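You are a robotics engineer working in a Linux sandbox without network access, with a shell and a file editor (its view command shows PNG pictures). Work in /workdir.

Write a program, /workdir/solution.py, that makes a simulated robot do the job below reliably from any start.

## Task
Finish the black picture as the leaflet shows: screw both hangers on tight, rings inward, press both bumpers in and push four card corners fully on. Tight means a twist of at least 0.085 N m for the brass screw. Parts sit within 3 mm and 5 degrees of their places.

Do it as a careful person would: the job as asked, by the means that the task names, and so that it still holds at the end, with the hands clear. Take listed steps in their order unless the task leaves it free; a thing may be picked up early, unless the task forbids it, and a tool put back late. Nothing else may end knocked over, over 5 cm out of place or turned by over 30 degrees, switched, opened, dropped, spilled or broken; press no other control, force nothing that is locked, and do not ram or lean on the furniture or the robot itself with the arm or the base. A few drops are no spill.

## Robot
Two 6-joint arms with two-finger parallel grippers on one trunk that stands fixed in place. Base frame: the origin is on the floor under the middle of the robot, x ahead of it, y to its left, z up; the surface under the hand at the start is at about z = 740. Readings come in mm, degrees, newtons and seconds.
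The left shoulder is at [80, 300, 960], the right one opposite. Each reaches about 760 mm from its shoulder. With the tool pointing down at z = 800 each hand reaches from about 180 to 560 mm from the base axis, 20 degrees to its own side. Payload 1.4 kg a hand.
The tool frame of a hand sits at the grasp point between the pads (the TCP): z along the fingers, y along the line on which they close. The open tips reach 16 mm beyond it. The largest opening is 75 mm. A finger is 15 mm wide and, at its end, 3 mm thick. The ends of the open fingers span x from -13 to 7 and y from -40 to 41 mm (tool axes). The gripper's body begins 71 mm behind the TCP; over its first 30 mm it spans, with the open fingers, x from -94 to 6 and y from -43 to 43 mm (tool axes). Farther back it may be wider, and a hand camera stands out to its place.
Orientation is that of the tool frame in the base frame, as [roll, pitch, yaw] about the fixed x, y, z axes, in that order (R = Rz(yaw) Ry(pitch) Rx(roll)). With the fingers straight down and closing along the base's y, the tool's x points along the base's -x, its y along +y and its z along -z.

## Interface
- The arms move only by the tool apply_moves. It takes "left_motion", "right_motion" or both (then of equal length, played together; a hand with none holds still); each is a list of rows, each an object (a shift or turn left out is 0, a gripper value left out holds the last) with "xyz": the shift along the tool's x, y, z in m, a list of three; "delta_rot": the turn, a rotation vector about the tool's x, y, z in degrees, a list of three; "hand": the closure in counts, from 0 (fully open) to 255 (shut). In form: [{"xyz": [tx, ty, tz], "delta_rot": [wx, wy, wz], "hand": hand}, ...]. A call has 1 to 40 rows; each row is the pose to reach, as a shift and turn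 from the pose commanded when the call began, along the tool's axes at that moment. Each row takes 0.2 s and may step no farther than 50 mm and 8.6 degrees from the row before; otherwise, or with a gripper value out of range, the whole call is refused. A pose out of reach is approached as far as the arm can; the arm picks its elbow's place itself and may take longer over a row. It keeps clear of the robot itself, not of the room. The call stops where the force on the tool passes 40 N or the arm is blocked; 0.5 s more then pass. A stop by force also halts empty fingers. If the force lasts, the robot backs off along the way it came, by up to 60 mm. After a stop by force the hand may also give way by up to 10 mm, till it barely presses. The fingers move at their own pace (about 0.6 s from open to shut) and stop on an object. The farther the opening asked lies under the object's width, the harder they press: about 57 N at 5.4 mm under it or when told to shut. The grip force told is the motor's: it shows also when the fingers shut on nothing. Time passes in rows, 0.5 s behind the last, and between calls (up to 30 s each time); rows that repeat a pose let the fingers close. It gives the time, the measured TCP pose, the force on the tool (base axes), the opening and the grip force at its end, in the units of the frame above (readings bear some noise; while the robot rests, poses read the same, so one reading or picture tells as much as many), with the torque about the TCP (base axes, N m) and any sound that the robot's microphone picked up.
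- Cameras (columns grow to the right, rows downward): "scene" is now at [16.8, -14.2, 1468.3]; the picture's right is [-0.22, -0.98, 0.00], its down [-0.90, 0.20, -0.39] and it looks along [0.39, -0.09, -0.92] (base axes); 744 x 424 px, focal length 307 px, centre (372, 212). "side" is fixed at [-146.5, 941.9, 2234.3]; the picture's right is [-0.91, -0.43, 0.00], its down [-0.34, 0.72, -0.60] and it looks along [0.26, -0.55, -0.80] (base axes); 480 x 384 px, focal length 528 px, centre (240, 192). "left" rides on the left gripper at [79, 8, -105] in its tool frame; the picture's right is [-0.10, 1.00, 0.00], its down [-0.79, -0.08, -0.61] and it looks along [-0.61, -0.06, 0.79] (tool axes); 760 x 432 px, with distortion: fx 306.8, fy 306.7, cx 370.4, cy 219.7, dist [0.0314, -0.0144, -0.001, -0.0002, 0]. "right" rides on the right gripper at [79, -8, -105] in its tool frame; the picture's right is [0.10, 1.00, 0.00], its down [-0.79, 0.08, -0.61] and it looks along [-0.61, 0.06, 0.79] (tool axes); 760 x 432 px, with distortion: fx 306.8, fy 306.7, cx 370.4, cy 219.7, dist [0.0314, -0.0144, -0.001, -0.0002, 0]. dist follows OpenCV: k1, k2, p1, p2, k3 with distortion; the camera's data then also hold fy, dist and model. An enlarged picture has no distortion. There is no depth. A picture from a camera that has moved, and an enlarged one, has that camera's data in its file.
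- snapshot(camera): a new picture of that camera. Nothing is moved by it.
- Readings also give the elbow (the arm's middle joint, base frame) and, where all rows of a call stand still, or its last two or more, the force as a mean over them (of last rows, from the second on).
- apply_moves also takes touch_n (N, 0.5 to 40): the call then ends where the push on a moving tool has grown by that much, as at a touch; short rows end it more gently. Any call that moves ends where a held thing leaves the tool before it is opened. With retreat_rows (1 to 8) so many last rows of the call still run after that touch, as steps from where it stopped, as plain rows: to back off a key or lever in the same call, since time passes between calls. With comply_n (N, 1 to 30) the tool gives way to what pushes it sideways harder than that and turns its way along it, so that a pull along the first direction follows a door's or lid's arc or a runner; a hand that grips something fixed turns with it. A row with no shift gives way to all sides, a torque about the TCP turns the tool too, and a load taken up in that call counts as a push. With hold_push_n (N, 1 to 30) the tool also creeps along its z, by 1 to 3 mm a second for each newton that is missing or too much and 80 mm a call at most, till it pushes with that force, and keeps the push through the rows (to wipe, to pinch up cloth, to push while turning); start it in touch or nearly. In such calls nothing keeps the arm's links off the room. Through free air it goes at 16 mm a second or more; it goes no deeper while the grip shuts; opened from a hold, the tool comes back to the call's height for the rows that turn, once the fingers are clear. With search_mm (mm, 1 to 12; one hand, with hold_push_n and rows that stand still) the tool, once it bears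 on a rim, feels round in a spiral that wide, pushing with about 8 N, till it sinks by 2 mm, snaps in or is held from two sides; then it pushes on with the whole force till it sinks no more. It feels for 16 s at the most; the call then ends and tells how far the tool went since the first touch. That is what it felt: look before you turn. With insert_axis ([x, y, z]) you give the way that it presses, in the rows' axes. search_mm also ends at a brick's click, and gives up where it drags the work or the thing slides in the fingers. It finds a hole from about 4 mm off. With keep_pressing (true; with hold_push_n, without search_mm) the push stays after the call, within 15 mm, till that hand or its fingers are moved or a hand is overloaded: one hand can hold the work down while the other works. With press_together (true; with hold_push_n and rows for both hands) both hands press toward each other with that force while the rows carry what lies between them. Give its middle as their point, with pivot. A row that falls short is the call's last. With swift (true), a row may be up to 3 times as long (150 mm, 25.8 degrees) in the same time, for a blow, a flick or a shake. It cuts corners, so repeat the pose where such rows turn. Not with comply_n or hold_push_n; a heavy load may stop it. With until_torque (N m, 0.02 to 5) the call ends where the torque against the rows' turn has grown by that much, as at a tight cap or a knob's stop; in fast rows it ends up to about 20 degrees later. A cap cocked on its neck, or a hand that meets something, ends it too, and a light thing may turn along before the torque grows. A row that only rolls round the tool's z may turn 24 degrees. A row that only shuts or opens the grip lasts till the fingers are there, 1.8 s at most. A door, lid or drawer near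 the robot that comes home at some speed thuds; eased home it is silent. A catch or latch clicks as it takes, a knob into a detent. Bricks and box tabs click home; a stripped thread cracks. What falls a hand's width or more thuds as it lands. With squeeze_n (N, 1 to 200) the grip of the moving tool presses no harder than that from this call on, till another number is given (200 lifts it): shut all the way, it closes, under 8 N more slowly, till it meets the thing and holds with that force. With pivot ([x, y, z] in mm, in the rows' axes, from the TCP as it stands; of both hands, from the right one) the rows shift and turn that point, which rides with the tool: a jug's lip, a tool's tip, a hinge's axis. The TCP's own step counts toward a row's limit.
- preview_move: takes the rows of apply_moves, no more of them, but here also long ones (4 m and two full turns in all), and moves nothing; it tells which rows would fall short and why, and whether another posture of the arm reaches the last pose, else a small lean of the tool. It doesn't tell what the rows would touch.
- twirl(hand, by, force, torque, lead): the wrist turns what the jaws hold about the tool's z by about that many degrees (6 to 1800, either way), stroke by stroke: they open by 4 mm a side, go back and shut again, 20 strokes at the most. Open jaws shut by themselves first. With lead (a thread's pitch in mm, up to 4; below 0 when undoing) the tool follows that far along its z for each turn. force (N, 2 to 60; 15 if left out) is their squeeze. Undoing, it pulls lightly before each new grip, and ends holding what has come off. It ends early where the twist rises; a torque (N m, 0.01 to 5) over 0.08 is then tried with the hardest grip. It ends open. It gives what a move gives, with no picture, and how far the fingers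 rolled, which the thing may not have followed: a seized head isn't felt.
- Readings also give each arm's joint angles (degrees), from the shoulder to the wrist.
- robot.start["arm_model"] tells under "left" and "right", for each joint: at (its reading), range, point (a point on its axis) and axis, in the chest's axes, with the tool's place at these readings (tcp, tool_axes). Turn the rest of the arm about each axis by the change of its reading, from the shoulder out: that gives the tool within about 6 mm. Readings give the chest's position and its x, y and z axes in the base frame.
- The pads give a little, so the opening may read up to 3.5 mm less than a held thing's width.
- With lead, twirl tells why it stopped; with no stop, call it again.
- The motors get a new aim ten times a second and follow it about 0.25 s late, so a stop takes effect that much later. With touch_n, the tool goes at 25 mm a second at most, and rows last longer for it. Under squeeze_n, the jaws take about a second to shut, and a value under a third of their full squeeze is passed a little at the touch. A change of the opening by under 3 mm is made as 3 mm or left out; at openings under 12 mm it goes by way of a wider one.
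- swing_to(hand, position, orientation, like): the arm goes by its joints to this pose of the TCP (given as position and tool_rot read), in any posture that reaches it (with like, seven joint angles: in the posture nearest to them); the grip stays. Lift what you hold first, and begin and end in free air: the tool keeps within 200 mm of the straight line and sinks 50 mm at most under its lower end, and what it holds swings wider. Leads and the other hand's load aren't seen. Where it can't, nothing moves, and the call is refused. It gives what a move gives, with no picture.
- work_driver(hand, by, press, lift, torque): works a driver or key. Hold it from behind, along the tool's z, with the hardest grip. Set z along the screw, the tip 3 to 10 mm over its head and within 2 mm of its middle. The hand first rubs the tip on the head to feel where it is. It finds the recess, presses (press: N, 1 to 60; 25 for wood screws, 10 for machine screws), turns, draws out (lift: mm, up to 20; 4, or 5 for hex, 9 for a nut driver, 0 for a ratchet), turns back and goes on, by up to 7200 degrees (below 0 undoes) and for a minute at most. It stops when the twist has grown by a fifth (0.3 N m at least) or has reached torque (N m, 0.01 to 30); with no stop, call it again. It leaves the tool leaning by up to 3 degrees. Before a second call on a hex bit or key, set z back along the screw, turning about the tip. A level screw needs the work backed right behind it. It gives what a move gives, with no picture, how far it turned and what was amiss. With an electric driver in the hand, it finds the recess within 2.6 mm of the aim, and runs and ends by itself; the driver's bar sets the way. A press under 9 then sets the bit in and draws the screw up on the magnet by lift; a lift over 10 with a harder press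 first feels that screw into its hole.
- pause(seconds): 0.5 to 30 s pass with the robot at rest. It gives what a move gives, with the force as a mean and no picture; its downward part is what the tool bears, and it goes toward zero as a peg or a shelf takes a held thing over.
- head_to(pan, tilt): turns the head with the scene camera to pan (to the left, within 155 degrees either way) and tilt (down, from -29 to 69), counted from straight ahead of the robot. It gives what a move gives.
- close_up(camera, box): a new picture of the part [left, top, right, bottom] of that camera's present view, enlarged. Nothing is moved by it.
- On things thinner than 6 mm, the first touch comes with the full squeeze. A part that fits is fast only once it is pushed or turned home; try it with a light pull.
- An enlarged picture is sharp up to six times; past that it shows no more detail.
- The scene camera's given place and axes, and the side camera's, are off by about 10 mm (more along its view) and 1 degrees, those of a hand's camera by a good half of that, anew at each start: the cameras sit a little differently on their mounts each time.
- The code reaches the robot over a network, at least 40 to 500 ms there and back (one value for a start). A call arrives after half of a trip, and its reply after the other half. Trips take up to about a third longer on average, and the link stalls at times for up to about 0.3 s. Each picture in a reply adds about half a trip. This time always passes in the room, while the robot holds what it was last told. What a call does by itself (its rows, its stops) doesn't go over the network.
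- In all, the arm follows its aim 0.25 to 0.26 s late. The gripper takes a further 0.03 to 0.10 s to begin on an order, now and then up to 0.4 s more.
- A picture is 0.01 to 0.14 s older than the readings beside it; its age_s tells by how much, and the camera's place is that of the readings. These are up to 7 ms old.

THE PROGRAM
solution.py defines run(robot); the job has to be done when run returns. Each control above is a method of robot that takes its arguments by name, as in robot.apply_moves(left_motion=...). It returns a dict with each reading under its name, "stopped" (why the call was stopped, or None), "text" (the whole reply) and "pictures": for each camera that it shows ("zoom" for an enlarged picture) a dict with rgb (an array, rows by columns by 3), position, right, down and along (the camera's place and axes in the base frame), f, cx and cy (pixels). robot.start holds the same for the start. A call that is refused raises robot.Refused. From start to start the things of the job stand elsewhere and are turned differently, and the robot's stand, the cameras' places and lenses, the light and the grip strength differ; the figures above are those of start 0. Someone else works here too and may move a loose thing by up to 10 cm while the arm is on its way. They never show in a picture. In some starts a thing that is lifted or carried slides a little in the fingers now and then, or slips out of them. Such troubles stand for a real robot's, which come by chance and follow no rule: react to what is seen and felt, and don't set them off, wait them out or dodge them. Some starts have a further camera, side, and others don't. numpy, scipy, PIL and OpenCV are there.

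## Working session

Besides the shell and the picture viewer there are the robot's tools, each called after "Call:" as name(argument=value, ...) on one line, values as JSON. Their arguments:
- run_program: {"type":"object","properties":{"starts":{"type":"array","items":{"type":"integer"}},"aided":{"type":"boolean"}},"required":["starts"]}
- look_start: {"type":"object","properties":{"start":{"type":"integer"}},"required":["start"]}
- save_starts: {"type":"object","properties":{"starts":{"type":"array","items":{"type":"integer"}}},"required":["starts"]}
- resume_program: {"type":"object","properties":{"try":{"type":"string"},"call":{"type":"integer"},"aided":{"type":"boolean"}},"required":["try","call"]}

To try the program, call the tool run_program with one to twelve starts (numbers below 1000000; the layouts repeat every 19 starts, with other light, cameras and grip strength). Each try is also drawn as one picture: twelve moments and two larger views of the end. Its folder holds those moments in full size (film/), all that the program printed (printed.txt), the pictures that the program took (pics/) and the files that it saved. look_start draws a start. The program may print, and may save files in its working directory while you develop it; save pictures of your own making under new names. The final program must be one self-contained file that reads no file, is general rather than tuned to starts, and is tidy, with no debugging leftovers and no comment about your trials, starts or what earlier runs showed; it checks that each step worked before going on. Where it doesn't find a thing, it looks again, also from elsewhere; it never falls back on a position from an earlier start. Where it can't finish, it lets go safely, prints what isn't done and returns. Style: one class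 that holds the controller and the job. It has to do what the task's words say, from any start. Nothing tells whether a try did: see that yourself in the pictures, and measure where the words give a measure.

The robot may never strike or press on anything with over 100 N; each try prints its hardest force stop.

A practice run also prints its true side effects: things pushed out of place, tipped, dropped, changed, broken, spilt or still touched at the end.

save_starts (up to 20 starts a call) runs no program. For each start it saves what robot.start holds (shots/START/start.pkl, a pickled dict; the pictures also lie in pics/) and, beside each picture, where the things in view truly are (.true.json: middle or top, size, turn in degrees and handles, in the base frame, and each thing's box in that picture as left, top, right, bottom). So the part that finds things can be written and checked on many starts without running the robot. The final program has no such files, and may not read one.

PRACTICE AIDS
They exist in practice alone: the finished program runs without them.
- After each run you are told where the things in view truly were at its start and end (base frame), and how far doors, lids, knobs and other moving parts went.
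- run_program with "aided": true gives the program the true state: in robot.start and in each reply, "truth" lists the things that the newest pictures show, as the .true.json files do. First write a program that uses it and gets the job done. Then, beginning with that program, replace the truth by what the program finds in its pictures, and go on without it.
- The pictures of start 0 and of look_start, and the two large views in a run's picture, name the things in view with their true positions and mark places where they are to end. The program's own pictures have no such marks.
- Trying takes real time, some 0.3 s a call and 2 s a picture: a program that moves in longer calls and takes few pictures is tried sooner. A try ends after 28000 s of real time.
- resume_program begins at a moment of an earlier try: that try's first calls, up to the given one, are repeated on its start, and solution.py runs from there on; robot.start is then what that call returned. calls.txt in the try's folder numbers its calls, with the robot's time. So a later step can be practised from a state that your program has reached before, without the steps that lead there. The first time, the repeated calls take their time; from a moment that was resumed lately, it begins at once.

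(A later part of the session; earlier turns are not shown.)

```bash
cd /workdir; cat src/f_survey.py src/e_look.py; cat runs/044_start70/out.txt | head -40; ls runs/044_start70 runs/044_start70/pics
```

```text
    # ------------------------------------------------------------ the table

    def survey(self):
        """Finds the picture and the large things round it with the scene camera."""
        self.set_box('unknown', np.eye(4), (100, -1500, 0), (1500, 1500, TABLE_Z + 245))
        for arm in self.arms:
            self.park(arm)
        del self.boxes['unknown']
        for pan, tilt in ((-6, 60), (-6, 52), (15, 55), (-25, 55)):
            self.take_in(self.robot.head_to(pan=pan, tilt=tilt))
            self.scene_pose = None
            view = self.look()
            self.scene_pose = view.pose
            if self.find_picture(view) and self.find_furniture(view):
                return True
        return False

    def find_picture(self, view):
        """Finds the picture by its tape. It lies level at a known height, which corrects the camera's pose."""
        plan, places = plan_view(view, PICTURE_Z, (50, -700), (1000, 700), 4)
        score, pose = match_pattern(tints(blur(plan, 0.8))[1], places, PICTURE_PATTERN, range(0, 360, 4))
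        if score < 0.7:
            return False
        pose = align(view, PICTURE, pose, spread(10, 10, 20, 2, 2, 4), (5, 3, 2)).pose
        near = self.look(None, carry(pose, 1.15 * PICTURE.points))
        fit = align(near, PICTURE, pose, spread(5, 5, 10, 1, 1, 1), (6, 3, 2))
        fit.pose = align(near, TAPED_PICTURE, fit.pose, spread(5, 5, 10, 1, 1, 1), (3, 2, 2)).pose
        self.place_picture(fit.pose)
        self.scene_pose = view.pose = self.picture @ inverse(fit.pose) @ view.pose
        self.set_box('table', shift(z=TABLE_Z), (0, -1500, -60), (1500, 1500, 0))
        return fit.score > 0.6

    def place_picture(self, pose):
        """Notes where the picture is; what is on it has gone with it."""
        pose = shift(*pose[:2, 3], PICTURE_Z) @ turn('z', heading(pose))
        for part in self.parts:
            if part.pose is not None and self.box_distance(self.boxes['picture'], part.pose[:3, 3]) < 20:
                part.pose = pose @ inverse(self.picture) @ part.pose
        self.picture = pose
        self.set_box('picture', pose, (*-PICTURE_HALF, -PICTURE_THICKNESS), (*PICTURE_HALF, 0))
        self.set_box('cradle', pose, CRADLE.points.min(0), CRADLE.points.max(0))
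        self.set_box('cradle across', pose, (-22, -114, -84), (22, 114, -10))

    def track_picture(self, reach):
        """Finds the picture again, within reach of where it was. Tells whether it is seen to lie level."""
        view = self.mask_room(self.look(None, carry(self.picture, (1.1 + reach / 100) * PICTURE.points)))
        starts = [self.picture]
        if reach > 10:
            starts += [pose for _, pose in search(view, PICTURE, self.picture @ turn('z', np.arange(-40.0, 41, 2)), reach, 2.0)]
        else:
            self.mask_parts(view)
        fit = max((align(view, PICTURE, start, spread(4, 4, 0.02, 0.02, 0.02, 2), (10, 6, 3, 2)) for start in starts),
                  key=lambda fit: fit.score)
        tilt = norm(gap(align(view, PICTURE, fit.pose, spread(2, 2, 3, 2, 2, 1), (12, 8, 5, 3, 2)).pose, fit.pose)[3:5])
        print('   track', gap(fit.pose, self.picture), round(fit.score, 2) * (tilt < 0.5), round(fit.seen, 2), 'tilt', round(tilt, 2), 'v', view.index)  # DEV
        level = fit.score > 0.5 and tilt < 1
        if level and fit.seen > 0.25:
            self.place_picture(fit.pose)
        return level

    @staticmethod
    def match(view, model, poses, reach, grain):
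        """The best fit of a large upright thing near the poses."""
        fits = [align(view, model, pose, spread(8, 8, 2, 0.3, 0.3, 4), (4, 3, 2))
                for _, pose in search(view, model, poses, reach, grain, 3)]
        return max(fits, key=lambda fit: fit.score)

    def find_board(self, view, model, evidence, places):
        """The best fit of a board where the plan view speaks for it."""
        length, width, _ = model.points.max(0)
        _, pose = match_pattern(evidence.astype(np.float32), places, [(-length, length, width, 1)],
                                heading(self.picture) + np.arange(-30, 31, 3))
        for reach, skew in ((40, 6.0), (150, 24.0)):
            fit = self.match(view, model, pose @ turn('z', np.arange(-skew, skew + 1, 2)), reach, 2.5)
            near = self.look(None, carry(fit.pose, 1.08 * model.points))
            hide(near, [self.box_corners(SHELF)])
            fit = max((align(near, model, start, spread(3, 3, 0.5, 0.2, 0.2, 1), (8, 6, 4, 2))
                       for start in shift(*brick((-7, 0, 7), (-7, 0, 7), (0,)).T) @ fit.pose), key=lambda fit: fit.score)
            print('   board', round(fit.score, 2), round(fit.seen, 2), fit.pose[2, 3].round(1), gap(fit.pose, pose))  # DEV
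            if fit.score > 0.6:
                break
        self.set_box(model.name, fit.pose, (-length - 1, -width - 1, TABLE_Z - BOARD_Z), (length + 1, width + 1, 0))
        return fit

    def find_furniture(self, view):
        """Finds the two boards, the driver in its block and the leaflet."""
        plan, places = plan_view(view, BOARD_Z, self.picture[:2, 3] - (330, 620), self.picture[:2, 3] + (330, 620), 4)
        along, across, _ = np.moveaxis(np.abs(carry(inverse(self.picture), places)), -1, 0)
        red, yellow = tints(blur(plan, 0.8))
        beside = (across > 150) & (along < 180)
        table = beside & (red <= np.percentile(red[beside], 25))
        red, yellow = red - np.median(red[table]), yellow - np.median(yellow[table])
        wood = beside * np.clip(red / 0.15, 0, 1) * np.clip(yellow / 0.15, 0, 1) * (red < 0.7)
        grey = beside * np.clip(red / 0.08, 0, 1) * np.clip(-yellow / 0.08, 0, 1)
        fits = [self.find_board(view, PARTS_BOARD, wood, places), self.find_board(view, CORNER_BOARD, grey, places)]
        self.boards = [fit.pose for fit in fits]
        self.set_box('rack', self.boards[0], (-21, -94, 0), (9, 79, 6))
        self.set_box('fence', self.picture, (-600, -900, -200), (800, -590, 800))
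        fit = self.match(view, LEAFLET, self.picture @ shift(240, 0, TABLE_Z - PICTURE_Z)
                         @ turn('z', np.arange(-24.0, 25, 2)), 130, 4.0)
        self.set_box('leaflet', fit.pose @ LEAFLET_LEAN, (-4, -220, 0), (60, 220, 308))
        self.leaflet = fit  # DEV
        return min(fit.score for fit in fits) > 0.45 and self.find_driver(view)

    def find_driver(self, view):
        red, yellow = tints(blur(view.image, 0.8))
        for patch in patches((red > 0.55) & (yellow > 0.7), 3, 100):
            middle = on_level(view, patch.mean(0), BOARD_Z + 175)[0]
            if norm(middle[:2] - self.boards[0][:2, 3]) < 220:
                break
        else:
            return False
        pose = shift(*middle[:2], self.boards[0][2, 3] + 6) @ turn('z', heading(self.boards[0]))
        near = self.look(None, carry(pose, brick((-50, 50), (-70, 70), (0, 225))))
        self.driver = self.match(near, DRIVER, pose @ turn('z', np.arange(-40.0, 41, 5)), 40, 1.2)
        self.driver.name, self.driver.model = 'driver', DRIVER
        pose = shift(*self.driver.pose[:2, 3], self.boards[0][2, 3]) @ turn('z', heading(self.boards[0]))
        self.block = self.match(near, BLOCK, pose @ turn('z', np.arange(-15.0, 16, 3)), 25, 1.2)
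        self.set_box('block', self.block.pose, BLOCK.points.min(0), BLOCK.points.max(0))
        self.set_box('driver', self.driver.pose, *DRIVER.room)
        return self.driver.score > 0.3

    # ------------------------------------------------------------ cameras

    def look(self, arm=None, points=None):
        """A view from the hand's camera or, with no arm, the scene camera; enlarged round the points."""
        name = arm.name if arm else 'scene'
        pose = self.tool(arm) @ self.camera(arm) if arm else self.scene_pose
        if points is None:
            picture = self.lenses[name] = self.robot.snapshot(camera=name)['pictures'][name]
        else:
            whole = view_of(self.lenses[name], pose)
            pixels, size = project(whole, points), np.array(whole.image.shape[1::-1])
            pixels = np.clip(pixels, 0, size)
            half = size / 2 * np.clip((np.ptp(pixels, axis=0) / size).max(), 1 / 6, 0.95)
            centre = np.clip((pixels.min(0) + pixels.max(0)) / 2, half, size - half)
            box = np.rint(np.r_[centre - half, centre + half]).astype(int).tolist()
            picture = self.robot.close_up(camera=name, box=box)['pictures']['zoom']
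        view = view_of(picture, self.given_pose(picture) if pose is None else pose)
        if arm:
            fingers = [(FINGER + (0, arm.opening / 2, 0)) * (1, sign, 1) for sign in (1, -1)]
            hide(view, [carry(self.tool(arm), piece) for piece in fingers + [PALM]], 2 if arm.finger_sighting else 12)
        return view

    def look_at(self, arm, point, reach):
        return self.look(arm, point + reach * np.vstack([np.eye(3), -np.eye(3), 0.58 * brick(*[(-1, 1)] * 3)]))

    def viewpoints(self, arm, point, distances, rise, ignore=()):
        """Free joint postures at which the hand's camera sees the point, rise degrees above its axis."""
        bearing, slope, roll, distance = (grid.ravel() for grid in np.meshgrid(
            np.arange(-180.0, 180, 20), np.arange(0.0, 66, 13), (-25.0, 0, 25), distances))
        cameras = (shift(*point) @ turn('z', bearing) @ turn('x', 180 - slope) @ turn('z', roll)
                   @ shift(z=-distance) @ turn('x', -rise))
        joints = self.joints_for(arm, cameras @ inverse(self.camera(arm)))
        good = np.flatnonzero(self.limit_margin(joints) > 5)
        good = good[self.clearance(arm, joints[good]) > (12 if arm.calibrated else 45)]
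        good = good[self.in_sight(cameras[good, :3, 3], point, ignore)]
        return joints[good], cameras[good]

    @staticmethod
    def effort(arm, joints):
        return norm(joints - arm.joints)

    # ------------------------------------------------------------ calibration

    def sight_picture(self, arm):
        """Measures where the hand's camera sees the picture, and corrects the arm's model by it."""
        view = self.look(arm, carry(self.picture, 1.1 * PICTURE.points) if arm.sightings else None)
        guesses = [stepped(self.picture, (0, 0, z, 0, 0, yaw)) for z in range(-24, 25, 12) for yaw in range(-9, 10, 3)]
        starts = [self.picture] + [match[1] for match in search(view, PICTURE, guesses, 60, 3.0, 5)]
        fit = max((align(view, PICTURE, start, spread(20, 20, 20, 6, 6, 6), (18, 12, 8, 5, 3, 2)) for start in starts),
                  key=lambda fit: fit.score)
        if fit.score < 0.65 or fit.seen < 0.4:
            return False
        fit = align(view, TAPED_PICTURE, fit.pose, spread(20, 20, 20, 6, 6, 6), (3, 2, 2))
        arm.sightings.append(Record(joints=arm.joints, slack=arm.slack[0], seen=inverse(view.pose) @ fit.pose,
                                    place=self.picture, weight=whitener(fit.doubt + ARM_SCATTER)))
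        self.fit_faults(arm)
        return True

    def sight_fingers(self, arm):
        """Measures where the hand's camera sees its own open fingertips."""
        view = self.look(arm, carry(self.tool(arm), brick((-5, 15), (-58, 58), (0, 20))))
        view.pose, view.hidden[:] = arm.mount, 0
        starts = search(view, FINGERS, shift(*np.outer(arm.mount[:3, 3], np.arange(-0.18, 0.19, 0.012))), 24, 0.5, 3, 1)
        fit = max((align(view, FINGERS, start, spread(8, 8, 8, 1, 1, 1), (12, 8, 5, 3, 2)) for _, start in starts),
                  key=lambda fit: fit.score)
        if fit.score > 0.4:
            arm.finger_sighting = Record(seen=inverse(arm.mount) @ fit.pose,
                                         weight=whitener(fit.doubt + spread(0.05, 0.05, 0.05, 0.7, 1.5, 0.4)))
            self.fit_faults(arm)

    def fit_faults(self, arm):
        joints, slack, seen, place, weight = (np.array([getattr(sighting, key) for sighting in arm.sightings])
                                              for key in ('joints', 'slack', 'seen', 'place', 'weight'))

        def misfit(faults):
            mount = arm.mount @ twist(faults[MOUNT])
            errors = gap(self.tool(arm, joints, faults, slack) @ mount @ seen, place)
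            parts = [np.einsum('nij,nj->ni', weight, errors).ravel(), (faults - FAULT_MEAN) / FAULT_SPREAD]
            if arm.finger_sighting:
                parts.append(arm.finger_sighting.weight @ gap(mount @ arm.finger_sighting.seen, np.eye(4)))
            return np.concatenate(parts)

        arm.faults = least_squares(misfit, arm.faults, x_scale=FAULT_SPREAD, loss='soft_l1', f_scale=2.5,
                                   ftol=1e-4, max_nfev=30).x

    def calibrate(self, arm):
        """Learns the arm's faults from views of the picture in postures as unlike as may be."""
        self.park(self.other(arm))
        visited = []
        for _ in range(12):
            joints, cameras = self.viewpoints(arm, self.picture[:3, 3], (250.0, 310.0), 8)
            if visited:
                novelty = norm((joints[:, None] - visited) * (2, 1.5, 1, 1, 1.5, 0.7)).min(1)
                merit = np.minimum(novelty, 90) - 0.2 * self.effort(arm, joints)
            else:
                merit = -self.effort(arm, joints) - 200 * cameras[:, 2, 2]
            visited.append(joints[merit.argmax()])
            if self.travel(arm, visited[-1], FULL_OPENING) and self.sight_picture(arm) and not arm.finger_sighting:
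                self.sight_fingers(arm)
            arm.calibrated = len(arm.sightings) >= 3 and bool(arm.finger_sighting)
            if len(arm.sightings) >= 6 and arm.calibrated:
                break
        return arm.calibrated

   board 0.8 1.0 750.8 [ 4.25  0.37 -0.2   0.06  0.03  1.7 ]
   board 0.12 1.0 750.9 [ 4.86 44.92 -0.08 -0.02 -0.01  3.33]
   board 0.17 1.0 750.9 [-103.57   53.06   -0.1    -0.02    0.01   22.41]
   board 0.81 1.0 750.7 [ 4.44  0.31 -0.26  0.03  0.02  1.7 ]
   board 0.12 1.0 751.2 [-15.04  39.12   0.18  -0.01  -0.02  -0.7 ]
   board 0.23 1.0 751.0 [202.26  94.25  -0.01  -0.03  -0.01  -5.11]
   board 0.81 1.0 750.5 [ 4.45  0.07 -0.5   0.06 -0.    1.7 ]
   board 0.13 1.0 750.9 [-32.93  -6.24  -0.1    0.    -0.01   3.68]
   board 0.22 1.0 750.9 [-50.78 162.49  -0.13   0.     0.01  22.68]
   board 0.8 1.0 750.6 [ 4.54  0.07 -0.39  0.07  0.01  1.72]
   board 0.12 1.0 750.9 [-27.82   3.46  -0.13   0.01   0.03   6.8 ]
   board 0.43 1.0 751.1 [-119.75   11.83    0.08    0.01    0.06   30.86]
Traceback (most recent call last):
  File "solution.py", line 2401, in run
    try: experiment(spy)
         ~~~~~~~~~~^^^^^
  File "solution.py", line 2469, in experiment
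    ok=job.survey();print('SURVEY',ok,round(job.leaflet.score,2),round(job.driver.score,2),round(job.block.score,2))
                                                                       ^^^^^^^^^^
AttributeError: 'PictureFitter' object has no attribute 'driver'. Did you mean: 'drive'?
wall 49.08154082298279 cpu 4.174841584 views 20
runs/044_start70:
calls.txt
film
film.png
moves.pkl
out.txt
pics
printed.txt
solution.py
views.pkl

runs/044_start70/pics:
000_left.json
000_left.png
000_right.json
000_right.png
000_scene.json
000_scene.png
000_side.json
000_side.png
005_scene.json
005_scene.png
006_zoom.json
006_zoom.png
007_zoom.json
007_zoom.png
008_zoom.json
008_zoom.png
009_zoom.json
009_zoom.png
011_scene.json
011_scene.png
012_zoom.json
012_zoom.png
013_zoom.json
013_zoom.png
014_zoom.json
014_zoom.png
015_zoom.json
015_zoom.png
017_scene.json
017_scene.png
018_zoom.json
018_zoom.png
019_zoom.json
019_zoom.png
020_zoom.json
020_zoom.png
021_zoom.json
021_zoom.png
023_scene.json
023_scene.png
024_zoom.json
024_zoom.png
025_zoom.json
025_zoom.png
026_zoom.json
026_zoom.png
027_zoom.json
027_zoom.png
```

```bash
cd /workdir; cat src/a_geom.py src/c_vision.py
```

```text
"""Fits hangers, screws, bumpers and card corners to the black picture.

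Lengths are in mm and angles in degrees. A pose is a 4 x 4 matrix; most
helpers also take stacks of them.
"""
import itertools
import operator
from types import SimpleNamespace as Record

import cv2
import numpy as np
from scipy.optimize import least_squares
from scipy.sparse.csgraph import dijkstra
from scipy.spatial import ConvexHull
from scipy.spatial.transform import Rotation


# ---------------------------------------------------------------- poses

def turn(axis, degrees):
    """The turn about 'x', 'y' or 'z'."""
    angle = np.radians(degrees)
    i, j = {'x': (1, 2), 'y': (2, 0), 'z': (0, 1)}[axis]
    pose = np.zeros(np.shape(angle) + (4, 4)) + np.eye(4)
    pose[..., i, i] = pose[..., j, j] = np.cos(angle)
    pose[..., j, i] = np.sin(angle)
    pose[..., i, j] = -pose[..., j, i]
    return pose


def shift(x=0.0, y=0.0, z=0.0):
    pose = np.zeros(np.broadcast(x, y, z).shape + (4, 4)) + np.eye(4)
    pose[..., 0, 3], pose[..., 1, 3], pose[..., 2, 3] = x, y, z
    return pose


def pose_of(position, axes):
    pose = shift(*position)
    pose[:3, :3] = Rotation.from_matrix(axes).as_matrix()
    return pose


def twist(step):
    """The pose of a shift and a rotation vector, six numbers in all."""
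    pose = shift(*step[:3])
    pose[:3, :3] = cv2.Rodrigues(np.radians(np.array(step[3:], float)))[0]
    return pose


def gap(pose, origin):
    """The shift and rotation vector that lead from origin to pose, in outer axes."""
    rotation = Rotation.from_matrix(pose[..., :3, :3] @ origin[..., :3, :3].swapaxes(-1, -2))
    return np.concatenate([pose[..., :3, 3] - origin[..., :3, 3], rotation.as_rotvec(degrees=True)], -1)


def stepped(pose, step):
    """The reverse of gap."""
    return shift(*pose[:3, 3]) @ twist(step) @ shift(*-pose[:3, 3]) @ pose


def carry(pose, points):
    """Points, given in the pose's axes, in outer axes."""
    points = np.asarray(points, float)
    if points.ndim == 1:
        return pose[..., :3, :3] @ points + pose[..., :3, 3]
    return points @ pose[..., :3, :3].swapaxes(-1, -2) + pose[..., None, :3, 3]


def norm(vectors):
    return np.linalg.norm(vectors, axis=-1)


def unit(vectors):
    return vectors / np.maximum(norm(vectors), 1e-9)[..., None]


def wrap(degrees):
    return (degrees + 180) % 360 - 180


def heading(pose):
    return np.degrees(np.arctan2(pose[..., 1, 0], pose[..., 0, 0]))


inverse = np.linalg.inv


# ---------------------------------------------------------------- the robot

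DOWN = turn('y', 180)
SHOULDER = (60.0, 300.0, 960.0)
SHOULDER_OUT, UPPER_ARM, FOREARM, WRIST = 20.0, 264.0, 252.25, 74.05
FOREARM_BEND = 13.772
WRIST_TO_TCP = np.array([43.97, 0.0, 166.28])
JOINT_LOW = np.array([-148.0, -88, 20, -88, -88, -118])
JOINT_HIGH = np.array([148.0, 118, 175, 88, 88, 118])
STICTION = np.array([0.14, 0.4, 0.4, 0.25, 0.18, 0.17])
STIFFNESS = np.array([1.4, 1.4, 1.4, 0.175, 0.175, 0.175])  # N m a degree
FULL_OPENING = 75.0
LONGEST_ROW = (48.0, 8.3)
SHELF = (shift(20, 0, -850), np.array([195.0, 440, 22]))

# How an arm differs from its readings: six joint offsets, the sag of joints
# 2 to 5, the play of joint 1, the pose of its foot and that of its camera.
OFFSETS, SAG, PLAY, FOOT, MOUNT = slice(0, 6), slice(6, 10), 10, slice(11, 17), slice(17, 23)
FAULT_MEAN = np.r_[np.zeros(6), 0.04, 0.07, 0.65, 0.45, -0.09, np.zeros(12)]
FAULT_SPREAD = np.r_[1.5, 1.5, 1.5, 4, 3, 4, 0.04, 0.08, 0.2, 0.25, 0.03,
                     20, 16, 4, 0.8, 0.8, 0.3, 5, 5, 6, 0.5, 0.5, 0.5]


def arm_frames(side, joints):
    """The tool's pose, the shoulder, the elbow and the pose of the wrist's first link."""
    swing, lift, bend, pitch, lean, roll = np.moveaxis(joints, -1, 0)
    upper = shift(SHOULDER[0], side * SHOULDER[1], SHOULDER[2]) @ turn('z', swing) @ shift(SHOULDER_OUT)
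    elbow = upper @ turn('y', lift) @ shift(z=UPPER_ARM)
    wrist = elbow @ turn('y', bend - FOREARM_BEND) @ shift(z=FOREARM) @ turn('y', pitch + FOREARM_BEND - 180)
    tool = wrist @ shift(z=-WRIST) @ turn('x', lean) @ turn('z', roll) @ DOWN @ shift(*WRIST_TO_TCP)
    return tool, upper[..., :3, 3], elbow[..., :3, 3], wrist


def arm_joints(side, tool):
    """The joint angles for a tool pose; out of reach, they break the limits."""
    hub = carry(tool, -WRIST_TO_TCP) - np.multiply(SHOULDER, (1, side, 1))
    swing = np.degrees(np.arctan2(hub[..., 1], hub[..., 0]))
    local = turn('z', -swing) @ tool @ DOWN
    total = np.arctan2(local[..., 0, 2], local[..., 2, 2])
    lean = -np.arcsin(np.clip(local[..., 1, 2], -1, 1))
    roll = np.arctan2(local[..., 1, 0], local[..., 1, 1])
    out = np.hypot(hub[..., 0], hub[..., 1]) - SHOULDER_OUT + WRIST * np.sin(total)
    up = hub[..., 2] + WRIST * np.cos(total)
    bend = np.arccos(np.clip((out**2 + up**2 - UPPER_ARM**2 - FOREARM**2) / (2 * UPPER_ARM * FOREARM), -1, 1))
    lift = np.arctan2(out, up) - np.arctan2(FOREARM * np.sin(bend), UPPER_ARM + FOREARM * np.cos(bend))
    lift, bend, total, lean, roll = np.degrees([lift, bend + np.radians(FOREARM_BEND), total, lean, roll])
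    return np.stack([swing, lift, bend, wrap(total + 180 - lift - bend), lean, roll], -1)


def gravity_torques(side, joints):
    """What the arm's own weight loads on joints 2 to 5, in N m."""
    tool, shoulder, elbow, wrist = arm_frames(side, joints)
    knuckle, hub = wrist[..., :3, 3], carry(tool, -WRIST_TO_TCP)
    weights = [(14.4, (shoulder + elbow) / 2), (9.6, (elbow + knuckle) / 2), (4.6, knuckle),
               (3.9, carry(wrist, [40, 0, -WRIST])), (7.4, carry(tool, [-35, 0, -90]))]
    torques = []
    for first, pivot, column in ((0, shoulder, 1), (1, elbow, 1), (2, knuckle, 1), (3, hub, 0)):
        moment = sum(weight * (point - pivot) for weight, point in weights[first:]) / 1000
        torques.append(moment[..., 0] * wrist[..., 1, column] - moment[..., 1] * wrist[..., 0, column])
    return np.stack(torques, -1)


def force_torques(side, joints, point, force):
    """The joint torques, in N m, of a force (base axes) at a point of the tool."""
    points = carry(arm_frames(side, joints[..., None, :] + np.vstack([np.zeros(6), 0.1 * np.eye(6)]))[0], point)
    return (points[..., 1:, :] - points[..., :1, :]) @ force / np.radians(0.1) / 1000


def joint_errors(side, faults, joints, slack=0.0, torques=np.zeros(6)):
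    """By how much the joints truly lie beyond their readings while they exert these torques on the world."""
    errors = np.zeros(np.shape(joints)) + faults[OFFSETS]
    errors[..., 0] += faults[PLAY] * slack
    errors[..., 1:5] += faults[SAG] * (gravity_torques(side, joints) - torques[..., 1:5])
    return errors


def foot_pose(side, faults):
    foot = shift(*np.multiply(SHOULDER, (1, side, 1)))
    return foot @ twist(faults[FOOT]) @ inverse(foot)


def beads(start, end, count, radius):
    """A row of spheres (x, y, z, radius)."""
    return np.c_[np.linspace(start, end, count), np.full(count, float(radius))]


def hand_spheres(side, opening):
    """Spheres in tool axes that cover the fingers, the gripper and its camera."""
    finger = np.vstack([beads((4.5, 1.5, 13.5), (-5.5, 1.5, 13.5), 3, 2.2), beads((3.5, 2, 7), (-10, 2, 7), 3, 3.2),
                        beads((2.5, 2.5, -1), (-16, 2.5, -1), 3, 4.5), beads((1, 3.5, -12), (-24, 3.5, -12), 3, 6.5),
                        beads((-2, 6, -28), (-36, 6, -28), 3, 10), beads((-5, 10, -52), (-55, 10, -52), 3, 16)])
    finger[:, 1] += opening / 2
    body = [beads((x, -32, -86), (x, 32, -86), 3, 21) for x in (-8, -44, -80)]
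    camera = (83, 8 * side, -110)
    return np.vstack([finger, finger * (1, -1, 1, 1), *body, beads((-44, 0, -115), (-44, 0, -175), 3, 38),
                      beads((10, 0, -130), camera, 3, 13), beads(camera, camera, 1, 26)])


# ---------------------------------------------------------------- pictures

def view_of(picture, pose):
    """A picture together with the pose of the camera that took it."""
    return Record(image=picture['rgb'].astype(np.float32), pose=pose, hidden=np.zeros(picture['rgb'].shape[:2], np.uint8),
                  focal=np.array([picture['f'], picture.get('fy', picture['f'])], float),
                  centre=np.array([picture['cx'], picture['cy']], float) - 0.5,
                  distortion=np.array(picture.get('dist', np.zeros(5)), float))


def project(view, points):
    local = (points - view.pose[:3, 3]) @ view.pose[:3, :3]
    x, y = np.moveaxis(local[..., :2] / np.maximum(local[..., 2:], 1), -1, 0)
    k1, k2, p1, p2, _ = view.distortion
    square = np.minimum(x * x + y * y, 2.6)
    gain = 1 + k1 * square + k2 * square**2
    bent = [x * gain + 2 * p1 * x * y + p2 * (square + 2 * x * x),
            y * gain + 2 * p2 * x * y + p1 * (square + 2 * y * y)]
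    return np.stack(bent, -1) * view.focal + view.centre


def rays(view, pixels):
    flat = (np.reshape(pixels, (-1, 1, 2)) - view.centre) / view.focal
    flat = cv2.undistortPoints(flat, np.eye(3), view.distortion).reshape(-1, 2)
    return unit(np.c_[flat, np.ones(len(flat))] @ view.pose[:3, :3].T)


def on_level(view, pixels, z):
    """Where the pixels' rays meet the level z."""
    along = rays(view, pixels)
    return view.pose[:3, 3] + along * ((z - view.pose[2, 3]) / along[:, 2])[:, None]


def in_picture(view, pixels, margin=0.0):
    size = np.array(view.image.shape[1::-1])
    return ((pixels >= margin) & (pixels <= size - 1 - margin)).all(-1)


def sample(image, pixels):
    pixels = pixels.astype(np.float32)
    return cv2.remap(image, pixels[..., 0], pixels[..., 1], cv2.INTER_LINEAR, borderMode=cv2.BORDER_REPLICATE)


def blur(image, sigma):
    return cv2.GaussianBlur(image, (0, 0), sigma)


def aimed_view(view, point, reach, grain):
    """The view as by a camera aimed at the point, at grain mm a pixel."""
    along = point - view.pose[:3, 3]
    right = unit(np.cross(view.pose[:3, 1], along))
    axes = np.c_[right, np.cross(unit(along), right), unit(along)]
    half, focal = int(reach / grain), norm(along) / grain
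    row, column = np.mgrid[-half:half + 1, -half:half + 1]
    pixels = project(view, view.pose[:3, 3] + np.dstack([column, row, np.full(row.shape, focal)]) @ axes.T)
    image = sample(blur(view.image, max(0.3, 0.45 * view.focal[0] / focal)), pixels)
    return Record(image=image, pose=pose_of(view.pose[:3, 3], axes), focal=np.full(2, focal),
                  centre=np.full(2, float(half)), distortion=np.zeros(5), hidden=~in_view(view, pixels))


def outline(view, model, pose, coarseness=1.0):
    """Points of the model's outline in this view, their outward normals in the picture and their shades.

    A shade of 1 says that the inside is the brighter side, -1 the darker, 0 either.
    """
    starts, ends, owners, shades, hulls = [], [], [], [], []
    for index, piece in enumerate(model.pieces):
        pixels = project(view, carry(pose, piece))
        order = cv2.convexHull(pixels.astype(np.float32), returnPoints=False).ravel()
        hulls.append(pixels[order])
        starts.append(piece[order])
        ends.append(piece[np.roll(order, -1)])
        owners += [index] * len(order)
        shades += [0] * len(order)
    eye = carry(inverse(pose), view.pose[:3, 3])
    for loop, shade in model.loops:
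        if unit(np.cross(loop[1] - loop[0], loop[2] - loop[1])) @ unit(eye - loop[0]) > 0.1:
            starts.append(np.roll(loop, -1, 0))
            ends.append(loop)
            owners += [-1] * len(loop)
            shades += [shade] * len(loop)
    if not starts:
        return np.zeros((0, 3)), np.zeros((0, 2)), np.zeros(0)
    starts, ends, owners = np.vstack(starts), np.vstack(ends), np.array(owners)
    lengths = norm(np.cross(ends - starts, unit(starts - eye))) / (model.pitch * coarseness)
    lengths = np.maximum(lengths, np.where(owners < 0, 1 / coarseness, 1e-6))
    marks = np.arange(0.5, lengths.sum())
    edge = np.searchsorted(np.cumsum(lengths), marks)
    left = (np.cumsum(lengths)[edge] - marks) / lengths[edge]
    points = ends[edge] + (starts - ends)[edge] * left[:, None]
    tangents = unit(project(view, carry(pose, ends)) - project(view, carry(pose, starts)))[edge]
    normals = tangents[:, ::-1] * (1, -1)
    beyond = project(view, carry(pose, points)) + normals * 0.2 * view.focal[0] / norm(eye)
    free = np.ones(len(points), bool)
    for index, hull in enumerate(hulls):
        outward = (np.roll(hull, -1, 0) - hull)[:, ::-1] * (1, -1)
        covered = (beyond @ outward.T < (hull * outward).sum(1)).all(1)
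        free &= ~covered | (owners[edge] == index) | (owners[edge] < 0)
    return points[free], normals[free], np.array(shades)[edge][free]


def silhouette(view, pieces, rim=0):
    """Which pixels the convex pieces cover."""
    mask = np.zeros(view.hidden.shape, np.uint8)
    for piece in pieces:
        hull = cv2.convexHull(np.rint(np.clip(project(view, piece), -1e4, 1e4)).astype(np.int32))
        cv2.fillConvexPoly(mask, hull, 1)
        cv2.polylines(mask, [hull], True, 1, max(1, 2 * rim))
    return mask > 0


def hide(view, pieces, rim=2):
    """Marks what the convex pieces cover in the view as not to be trusted."""
    view.hidden |= silhouette(view, pieces, rim)


def in_view(view, pixels):
    """Which of the pixels lie in the picture and are not hidden."""
    inside = in_picture(view, pixels, 3)
    column, row = np.rint(pixels * inside[..., None]).astype(int).T
    return inside & (view.hidden[row, column].T == 0)


def edge_field(image, faint=2.5):
    """Edge directions as complex numbers of the doubled angle, near 1 in size at clear edges."""
    smooth = blur(image, 0.7)
    slope = (cv2.Sobel(smooth, -1, 1, 0) + 1j * cv2.Sobel(smooth, -1, 0, 1)) / 8
    return (slope**2).sum(2) / ((np.abs(slope)**2).sum(2) + faint**2)


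def search(view, model, poses, reach, grain, keep=4, level=1e3):
    """Slides each pose up to reach across the view; gives the best matches as (score, pose).

    A change of height counts level times as much as one of place.
    """
    centre = np.mean([carry(pose, model.middle) for pose in poses], 0)
    near = aimed_view(view, centre, reach + 1.5 * model.radius + 8 * grain, grain)
    field = (edge_field(near.image, 6.0) * ~near.hidden).astype(np.complex64)
    span = int(reach / grain)
    windows = np.lib.stride_tricks.sliding_window_view(field, (2 * span + 1, 2 * span + 1))
    matches = []
    for pose in poses:
        points, normals, _ = outline(near, model, pose, 1.6)
        if len(points) < 8:
            continue
        corner = np.clip(np.rint(project(near, carry(pose, points))).astype(int) - span, 0, len(windows) - 1)
        wanted = ((normals[:, 0] - 1j * normals[:, 1])**2).astype(np.complex64)
        scores = np.tensordot(wanted, windows[corner[:, 1], corner[:, 0]], 1).real / len(points)
        peaks = np.argwhere(scores == cv2.dilate(scores, np.ones((9, 9), np.uint8)))
        middle = carry(pose, model.middle)
        for row, column in peaks[np.argsort(-scores[tuple(peaks.T)])[:max(1, keep // len(poses))]]:
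            ray, sight = rays(near, project(near, middle) + (column - span, row - span))[0], middle - view.pose[:3, 3]
            weighted = ray * (1, 1, level**2)
            matches.append((float(scores[row, column]), shift(*ray * (weighted @ sight) / (weighted @ ray) - sight) @ pose))
    return sorted(matches, key=lambda match: -match[0])[:keep]


def find_moved(views, reckoned, shiny, point, reach, grain=0.2):
    """Finds a thing near the point by what has changed between two views of a still camera.

    Its convex pieces are given as reckoned for each view; what the shiny pieces mirror doesn't count.
    Gives the area that speaks for it and the shift, across the line of sight, to where it truly is.
    """
    before, after = (aimed_view(view, point, 20 + reach / 2, grain) for view in views)
    change = np.log(blur(after.image, 1) + 10) - np.log(blur(before.image, 1) + 10)
    shadows = cv2.medianBlur(np.pad(np.clip(128.5 + 200 * change, 0, 255).astype(np.uint8), [(60,), (60,), (0,)], 'reflect'), 121)
    change -= (shadows[60:-60, 60:-60].astype(np.float32) - 128) / 200
    change = ((change - 0.6 * change.mean(2, keepdims=True))**2).sum(2)
    change, shown = cv2.morphologyEx(change, cv2.MORPH_OPEN, np.ones((5, 5), np.uint8)), ~(before.hidden | after.hidden)
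    usual = 2 * np.sqrt(np.prod(np.percentile(np.r_[change[shown], 0], (50, 97)))) + 1e-4
    evidence = shown * np.minimum((change - usual) / (change + usual), 1 - 1.15 * silhouette(after, shiny, 2))
    wide = aimed_view(views[1], point, 20 + 1.5 * reach, grain)
    old, new = (silhouette(wide, pieces) for pieces in reckoned)
    areas = sum(cv2.matchTemplate(mask.astype(np.float32), weights.astype(np.float32), cv2.TM_CCORR)
                for mask, weights in ((old ^ new, evidence), (old & new, np.maximum(evidence, -0.5))))
    _, area, _, place = cv2.minMaxLoc(areas)
    return area * grain**2, after.pose[:3, :2] @ (len(areas) // 2 - np.array(place)) * grain


def likeness(view, model, pose):
    """How well the model, so posed, accounts for the picture (0 to 1), and the colour inside it."""
    near = aimed_view(view, carry(pose, model.middle), 1.3 * model.radius + 3, model.pitch / 2)
    points, normals, _ = outline(near, model, pose)
    field = edge_field(near.image, 6.0) * ~near.hidden
    column, row = np.rint(project(near, carry(pose, points)) + normals * [[[-0.7]], [[0.7]]]).astype(int).T
    agreement = (field[row, column].T * (normals[:, 0] - 1j * normals[:, 1])**2).real.max(0).mean()
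    inside = near.image[silhouette(near, [carry(pose, piece) for piece in model.pieces]) & ~near.hidden]
    return agreement, np.median(inside, axis=0) if len(inside) else np.zeros(3)


def nearest_edges(view, pixels, normals, shades, reach):
    """How far along each normal the likeliest edge lies, and how clear it is (0 to 1)."""
    steps = np.arange(-np.ceil(reach) - 1.5, np.ceil(reach) + 1.6, 0.5)
    line = pixels[:, None] + normals[:, None] * steps[:, None]
    side = normals[:, None, ::-1] * (1, -1)
    strips = [sample(view.image, line + side * k) for k in (-1.2, 0, 1.2)]
    profile = sum(strips) / 3
    across = norm(profile[:, 4:] + profile[:, 3:-1] - profile[:, 1:-3] - profile[:, :-4]) / 3
    along = norm(strips[2] - strips[0])[:, 2:-2] / 2.4
    before, here, after = across[:, :-2], across[:, 1:-1], across[:, 2:]
    clear = np.clip((here**2 - along[:, 1:-1]**2) / (here**2 + along[:, 1:-1]**2 + 9), 0, 1)
    merit = clear * np.sqrt(here) * np.exp(-(steps[3:-3] / reach)**2) * ((here >= before) & (here > after))
    merit *= (profile[:, 5:-1] - profile[:, 1:-5]).sum(2) * shades[:, None] <= 0
    best = np.arange(len(pixels)), merit.argmax(1)
    curve = np.minimum(before[best] + after[best] - 2 * here[best], -1e-6)
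    offsets = steps[3:-3][best[1]] + np.clip((before[best] - after[best]) / curve / 4, -0.3, 0.3)
    return offsets, clear[best] * (merit[best] > 0)


def align(view, model, pose, doubt, reaches):
    """Fits the model's outline to the edges in the view.

    The doubt is the covariance of the pose as stepped() moves it; the reaches
    are the search widths in pixels. Gives the pose, its new doubt and the
    share of the outline that lies on clear edges.
    """
    prior, firmness, score = pose, inverse(doubt), 0.0
    for reach in reaches:
        points, normals, shades = outline(view, model, pose)
        pixels = project(view, carry(pose, points))
        seen = in_view(view, pixels)
        if seen.sum() < 12:
            return Record(pose=prior, doubt=inverse(firmness), score=0.0, seen=0.0)
        points, normals, pixels = points[seen], normals[seen], pixels[seen]
        offsets, clear = nearest_edges(view, pixels, normals, shades[seen], reach)
        world = carry(pose, points)
        motions = [axis for axis in np.eye(3)] + [np.radians(np.cross(axis, world - pose[:3, 3])) for axis in np.eye(3)]
        slopes = np.array([((project(view, world + 0.01 * motion) - pixels) * normals).sum(1) * 100
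                           for motion in motions]).T
        step, drift = np.zeros(6), gap(pose, prior)
        for width in np.maximum(np.array([1, 0.5, 0.25, 0.15]) * reach, 0.6):
            weights = clear / (1 + ((offsets - slopes @ step) / width)**2)**2 / (2 * width)**2
            doubt = inverse(slopes.T * weights @ slopes + firmness)
            step = doubt @ (slopes.T @ (weights * offsets) - firmness @ drift)
        pose = stepped(pose, step)
        score = np.mean(clear * np.exp(-((offsets - slopes @ step) / 1.5)**2))
    return Record(pose=pose, doubt=doubt, score=score, seen=seen.mean())


def merge(pose, doubt, fit, eye, scatter=0.25, depth_scatter=0.012):
    """Weighs a pose against a fit seen from the eye, whose depth is little sure. Gives the pose and its doubt."""
    sight = np.r_[fit.pose[:3, 3] - eye, 0, 0, 0]
    noise = fit.doubt + spread(*[scatter] * 3, 0.5, 0.5, 0.5) + np.outer(sight, sight) * depth_scatter**2
    gain = doubt @ inverse(doubt + noise)
    return stepped(pose, gain @ gap(fit.pose, pose)), doubt - gain @ doubt


def spread(*sigmas):
    return np.diag(np.square(np.array(sigmas, float)))


def whitener(doubt):
    return inverse(np.linalg.cholesky(doubt))


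def plan_view(view, z, low, high, grain):
    """The level z as seen from above, with the place of each pixel."""
    x, y = np.meshgrid(np.arange(low[0], high[0], grain), np.arange(low[1], high[1], grain))
    places = np.dstack([x, y, np.full(x.shape, z)])
    pixels = project(view, places)
    return sample(view.image, pixels) * in_picture(view, pixels)[..., None], places


def tints(image):
    """How much redder than green, and how much greener than blue, each pixel is."""
    red, green, blue = np.moveaxis(np.log(image + 8), -1, 0)
    return red - green, green - blue


def patches(mask, opening=0, least=1):
    """The pixels (column, row) of each patch of the mask, the largest first."""
    mask = mask.astype(np.uint8)
    if opening:
        mask = cv2.morphologyEx(mask, cv2.MORPH_OPEN, np.ones((opening, opening), np.uint8))
    _, labels, stats, _ = cv2.connectedComponentsWithStats(mask)
    return [np.argwhere(labels == label)[:, ::-1] for label in 1 + np.argsort(-stats[1:, 4]) if stats[label, 4] >= least]


def match_pattern(plan, places, pattern, yaws):
    """The score and pose at which a pattern of shaded rectangles fits a plan view best."""
    grain = places[0, 1, 0] - places[0, 0, 0]
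    half = int((np.abs(pattern).max() + 25) / grain)
    y, x = np.mgrid[-half:half + 1, -half:half + 1] * grain
    matches = []
    for yaw in yaws:
        local = (x + 1j * y) * np.exp(-1j * np.radians(yaw))
        template = np.zeros(x.shape, np.float32)
        for near, far, width, shade in pattern:
            template[(local.real > near) & (local.real < far) & (np.abs(local.imag) < width)] = shade
        _, score, _, (column, row) = cv2.minMaxLoc(cv2.matchTemplate(plan, blur(template, 0.8), cv2.TM_CCOEFF_NORMED))
        matches.append((score, shift(*places[row + half, column + half]) @ turn('z', yaw)))
    return max(matches, key=lambda match: match[0])


ON_LEVEL = spread(2, 2, 0.1, 0.3, 0.3, 5)
ARM_SCATTER = spread(0.35, 0.35, 0.3, 0.12, 0.12, 0.15)
```

```bash
cd /workdir; cat dev/fake.py; python3 - <<'E'
import cv2,numpy as np
a=[cv2.imread(f'runs/044_start{s}/pics/005_scene.png') for s in (70,69,64,68)]
cv2.imwrite('/tmp/m.png',np.vstack([np.hstack(a[:2]),np.hstack(a[2:])]))
E
```

```text
import glob,json,pickle,time,sys
exec(''.join(open(f).read() for f in sorted(glob.glob('/workdir/src/[a-y]_*.py')))+open('/workdir/dev/hook.py').read())
def things(L): return list({(t['name'],tuple(t['centre'])):t for f in glob.glob(f'/workdir/shots/{L}/pics/*.true.json') for t in json.load(open(f))['things']}.values())
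def fake(L):
    R=Record(start=pickle.load(open(f'/workdir/shots/{L}/start.pkl','rb')),n=0);job=PictureFitter(R);T={t['name']:t for t in things(L)}
    job.picture=shift(*FRAMES[L],824);self=job
    for a in job.arms: a.joints=a.aim=np.array([52.0*a.side,-22,112,84,0,-20*a.side]);a.calibrated=True
    self.set_box('table', shift(z=TABLE_Z), (0, -1500, -60), (1500, 1500, 0))
    self.set_box('picture', self.picture, (*-PICTURE_HALF, -PICTURE_THICKNESS), (*PICTURE_HALF, 0))
    self.set_box('cradle', self.picture, (-139, -22, -84), (139, 22, -10))
    self.set_box('cradle across', self.picture, (-22, -114, -84), (22, 114, -10))
    d=T['electric cross screwdriver'];D=shift(*d['centre'][:2],757)@turn('z',d['yaw']+90)
    job.driver=Record(name='driver',model=DRIVER,pose=D);B=D@shift(-85,30,-6);c=T.get('corner board') or dict(centre=np.mean([t['centre'] for t in things(L) if 'protector' in t['name']],0),yaw=T['corner protector']['yaw']+90);job.boards=[B,shift(*c['centre'][:2],751)@turn('z',c['yaw']+90)]
    for m,p in zip((PARTS_BOARD,CORNER_BOARD),job.boards): self.set_box(m.name,p,m.points.min(0)-(1,1,11),m.points.max(0)+(1,1,0))
    self.set_box('rack', self.boards[0], (-21, -94, 0), (9, 79, 7))
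    self.set_box('fence', self.picture, (-600, -900, -200), (800, -590, 800))
    l=T.get('hanger leaflet');LP=shift(*l['centre'][:2],740)@turn('z',l['yaw']+90)@shift(-78) if l else job.picture@shift(240,0,-84)
    self.set_box('leaflet', LP @ LEAFLET_LEAN, (-4, -220, 0), (60, 220, 308))
    self.set_box('block', D@shift(z=-6), BLOCK.points.min(0), BLOCK.points.max(0))
    self.set_box('driver', D, (-26, -24, 60), (26, 24, 222))
    true_parts(job,L)
    return job
def loadpic(f):
    p=json.load(open(f[:-4]+'.json'));p['rgb']=cv2.imread(f)[:,:,::-1].copy();return p
def offline(d,which=0):
    S=sorted(glob.glob(f'/workdir/runs/{d}/state_*.pkl'),key=lambda f:int(f.split('_')[-1][:-4]))
    job=PictureFitter.__new__(PictureFitter);job.robot=Record(n=0,clock=0);job.__dict__.update(pickle.load(open(S[which] if which<=0 else f'/workdir/runs/{d}/state_{which}.pkl','rb')))
    M={m.name:m for m in globals().values() if isinstance(m,Record) and hasattr(m,'pieces')}
    for p in job.parts+[job.driver]+getattr(job,'slots',[]):
        if hasattr(p,'model'): p.model=M[p.model.name]
    for a in job.arms: a.__dict__.setdefault('pressing',np.zeros(6));a.rest=np.array([52.0*a.side,-22,112,84,0,-20*a.side])
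    job.snags=[];job.setbacks=0
    V=pickle.load(open(f'/workdir/runs/{d}/views.pkl','rb'))
    F=sorted(glob.glob(f"/workdir/runs/{d}/pics/*.png"),key=lambda f:int(f.split('/')[-1].split('_')[0]))[-len(V):]
    def get(i):
        v=view_of(loadpic(F[i]),V[i]['pose'].copy());v.info=V[i];v.index=1000+i;T=V[i]['tool']
        if T is not None:
            hide(v,[carry(T,p) for p in [(FINGER+(0,V[i]['opening']/2,0))*(1,s,1) for s in (1,-1)]+[PALM]],2)
            a=[a for a in job.arms if a.name==V[i]['arm']][0];a.joints=job.joints_for(a,T)
        return v
    get.n=len(V);return job,get
def tile(ims,cols,out='/tmp/m.png'):
    h=max(i.shape[0] for i in ims);w=max(i.shape[1] for i in ims);M=np.zeros((h*((len(ims)+cols-1)//cols),w*cols,3),np.uint8)
    for k,i in enumerate(ims): M[k//cols*h:k//cols*h+i.shape[0],k%cols*w:k%cols*w+i.shape[1]]=i
    cv2.imwrite(out,M[:,:,::-1])
```

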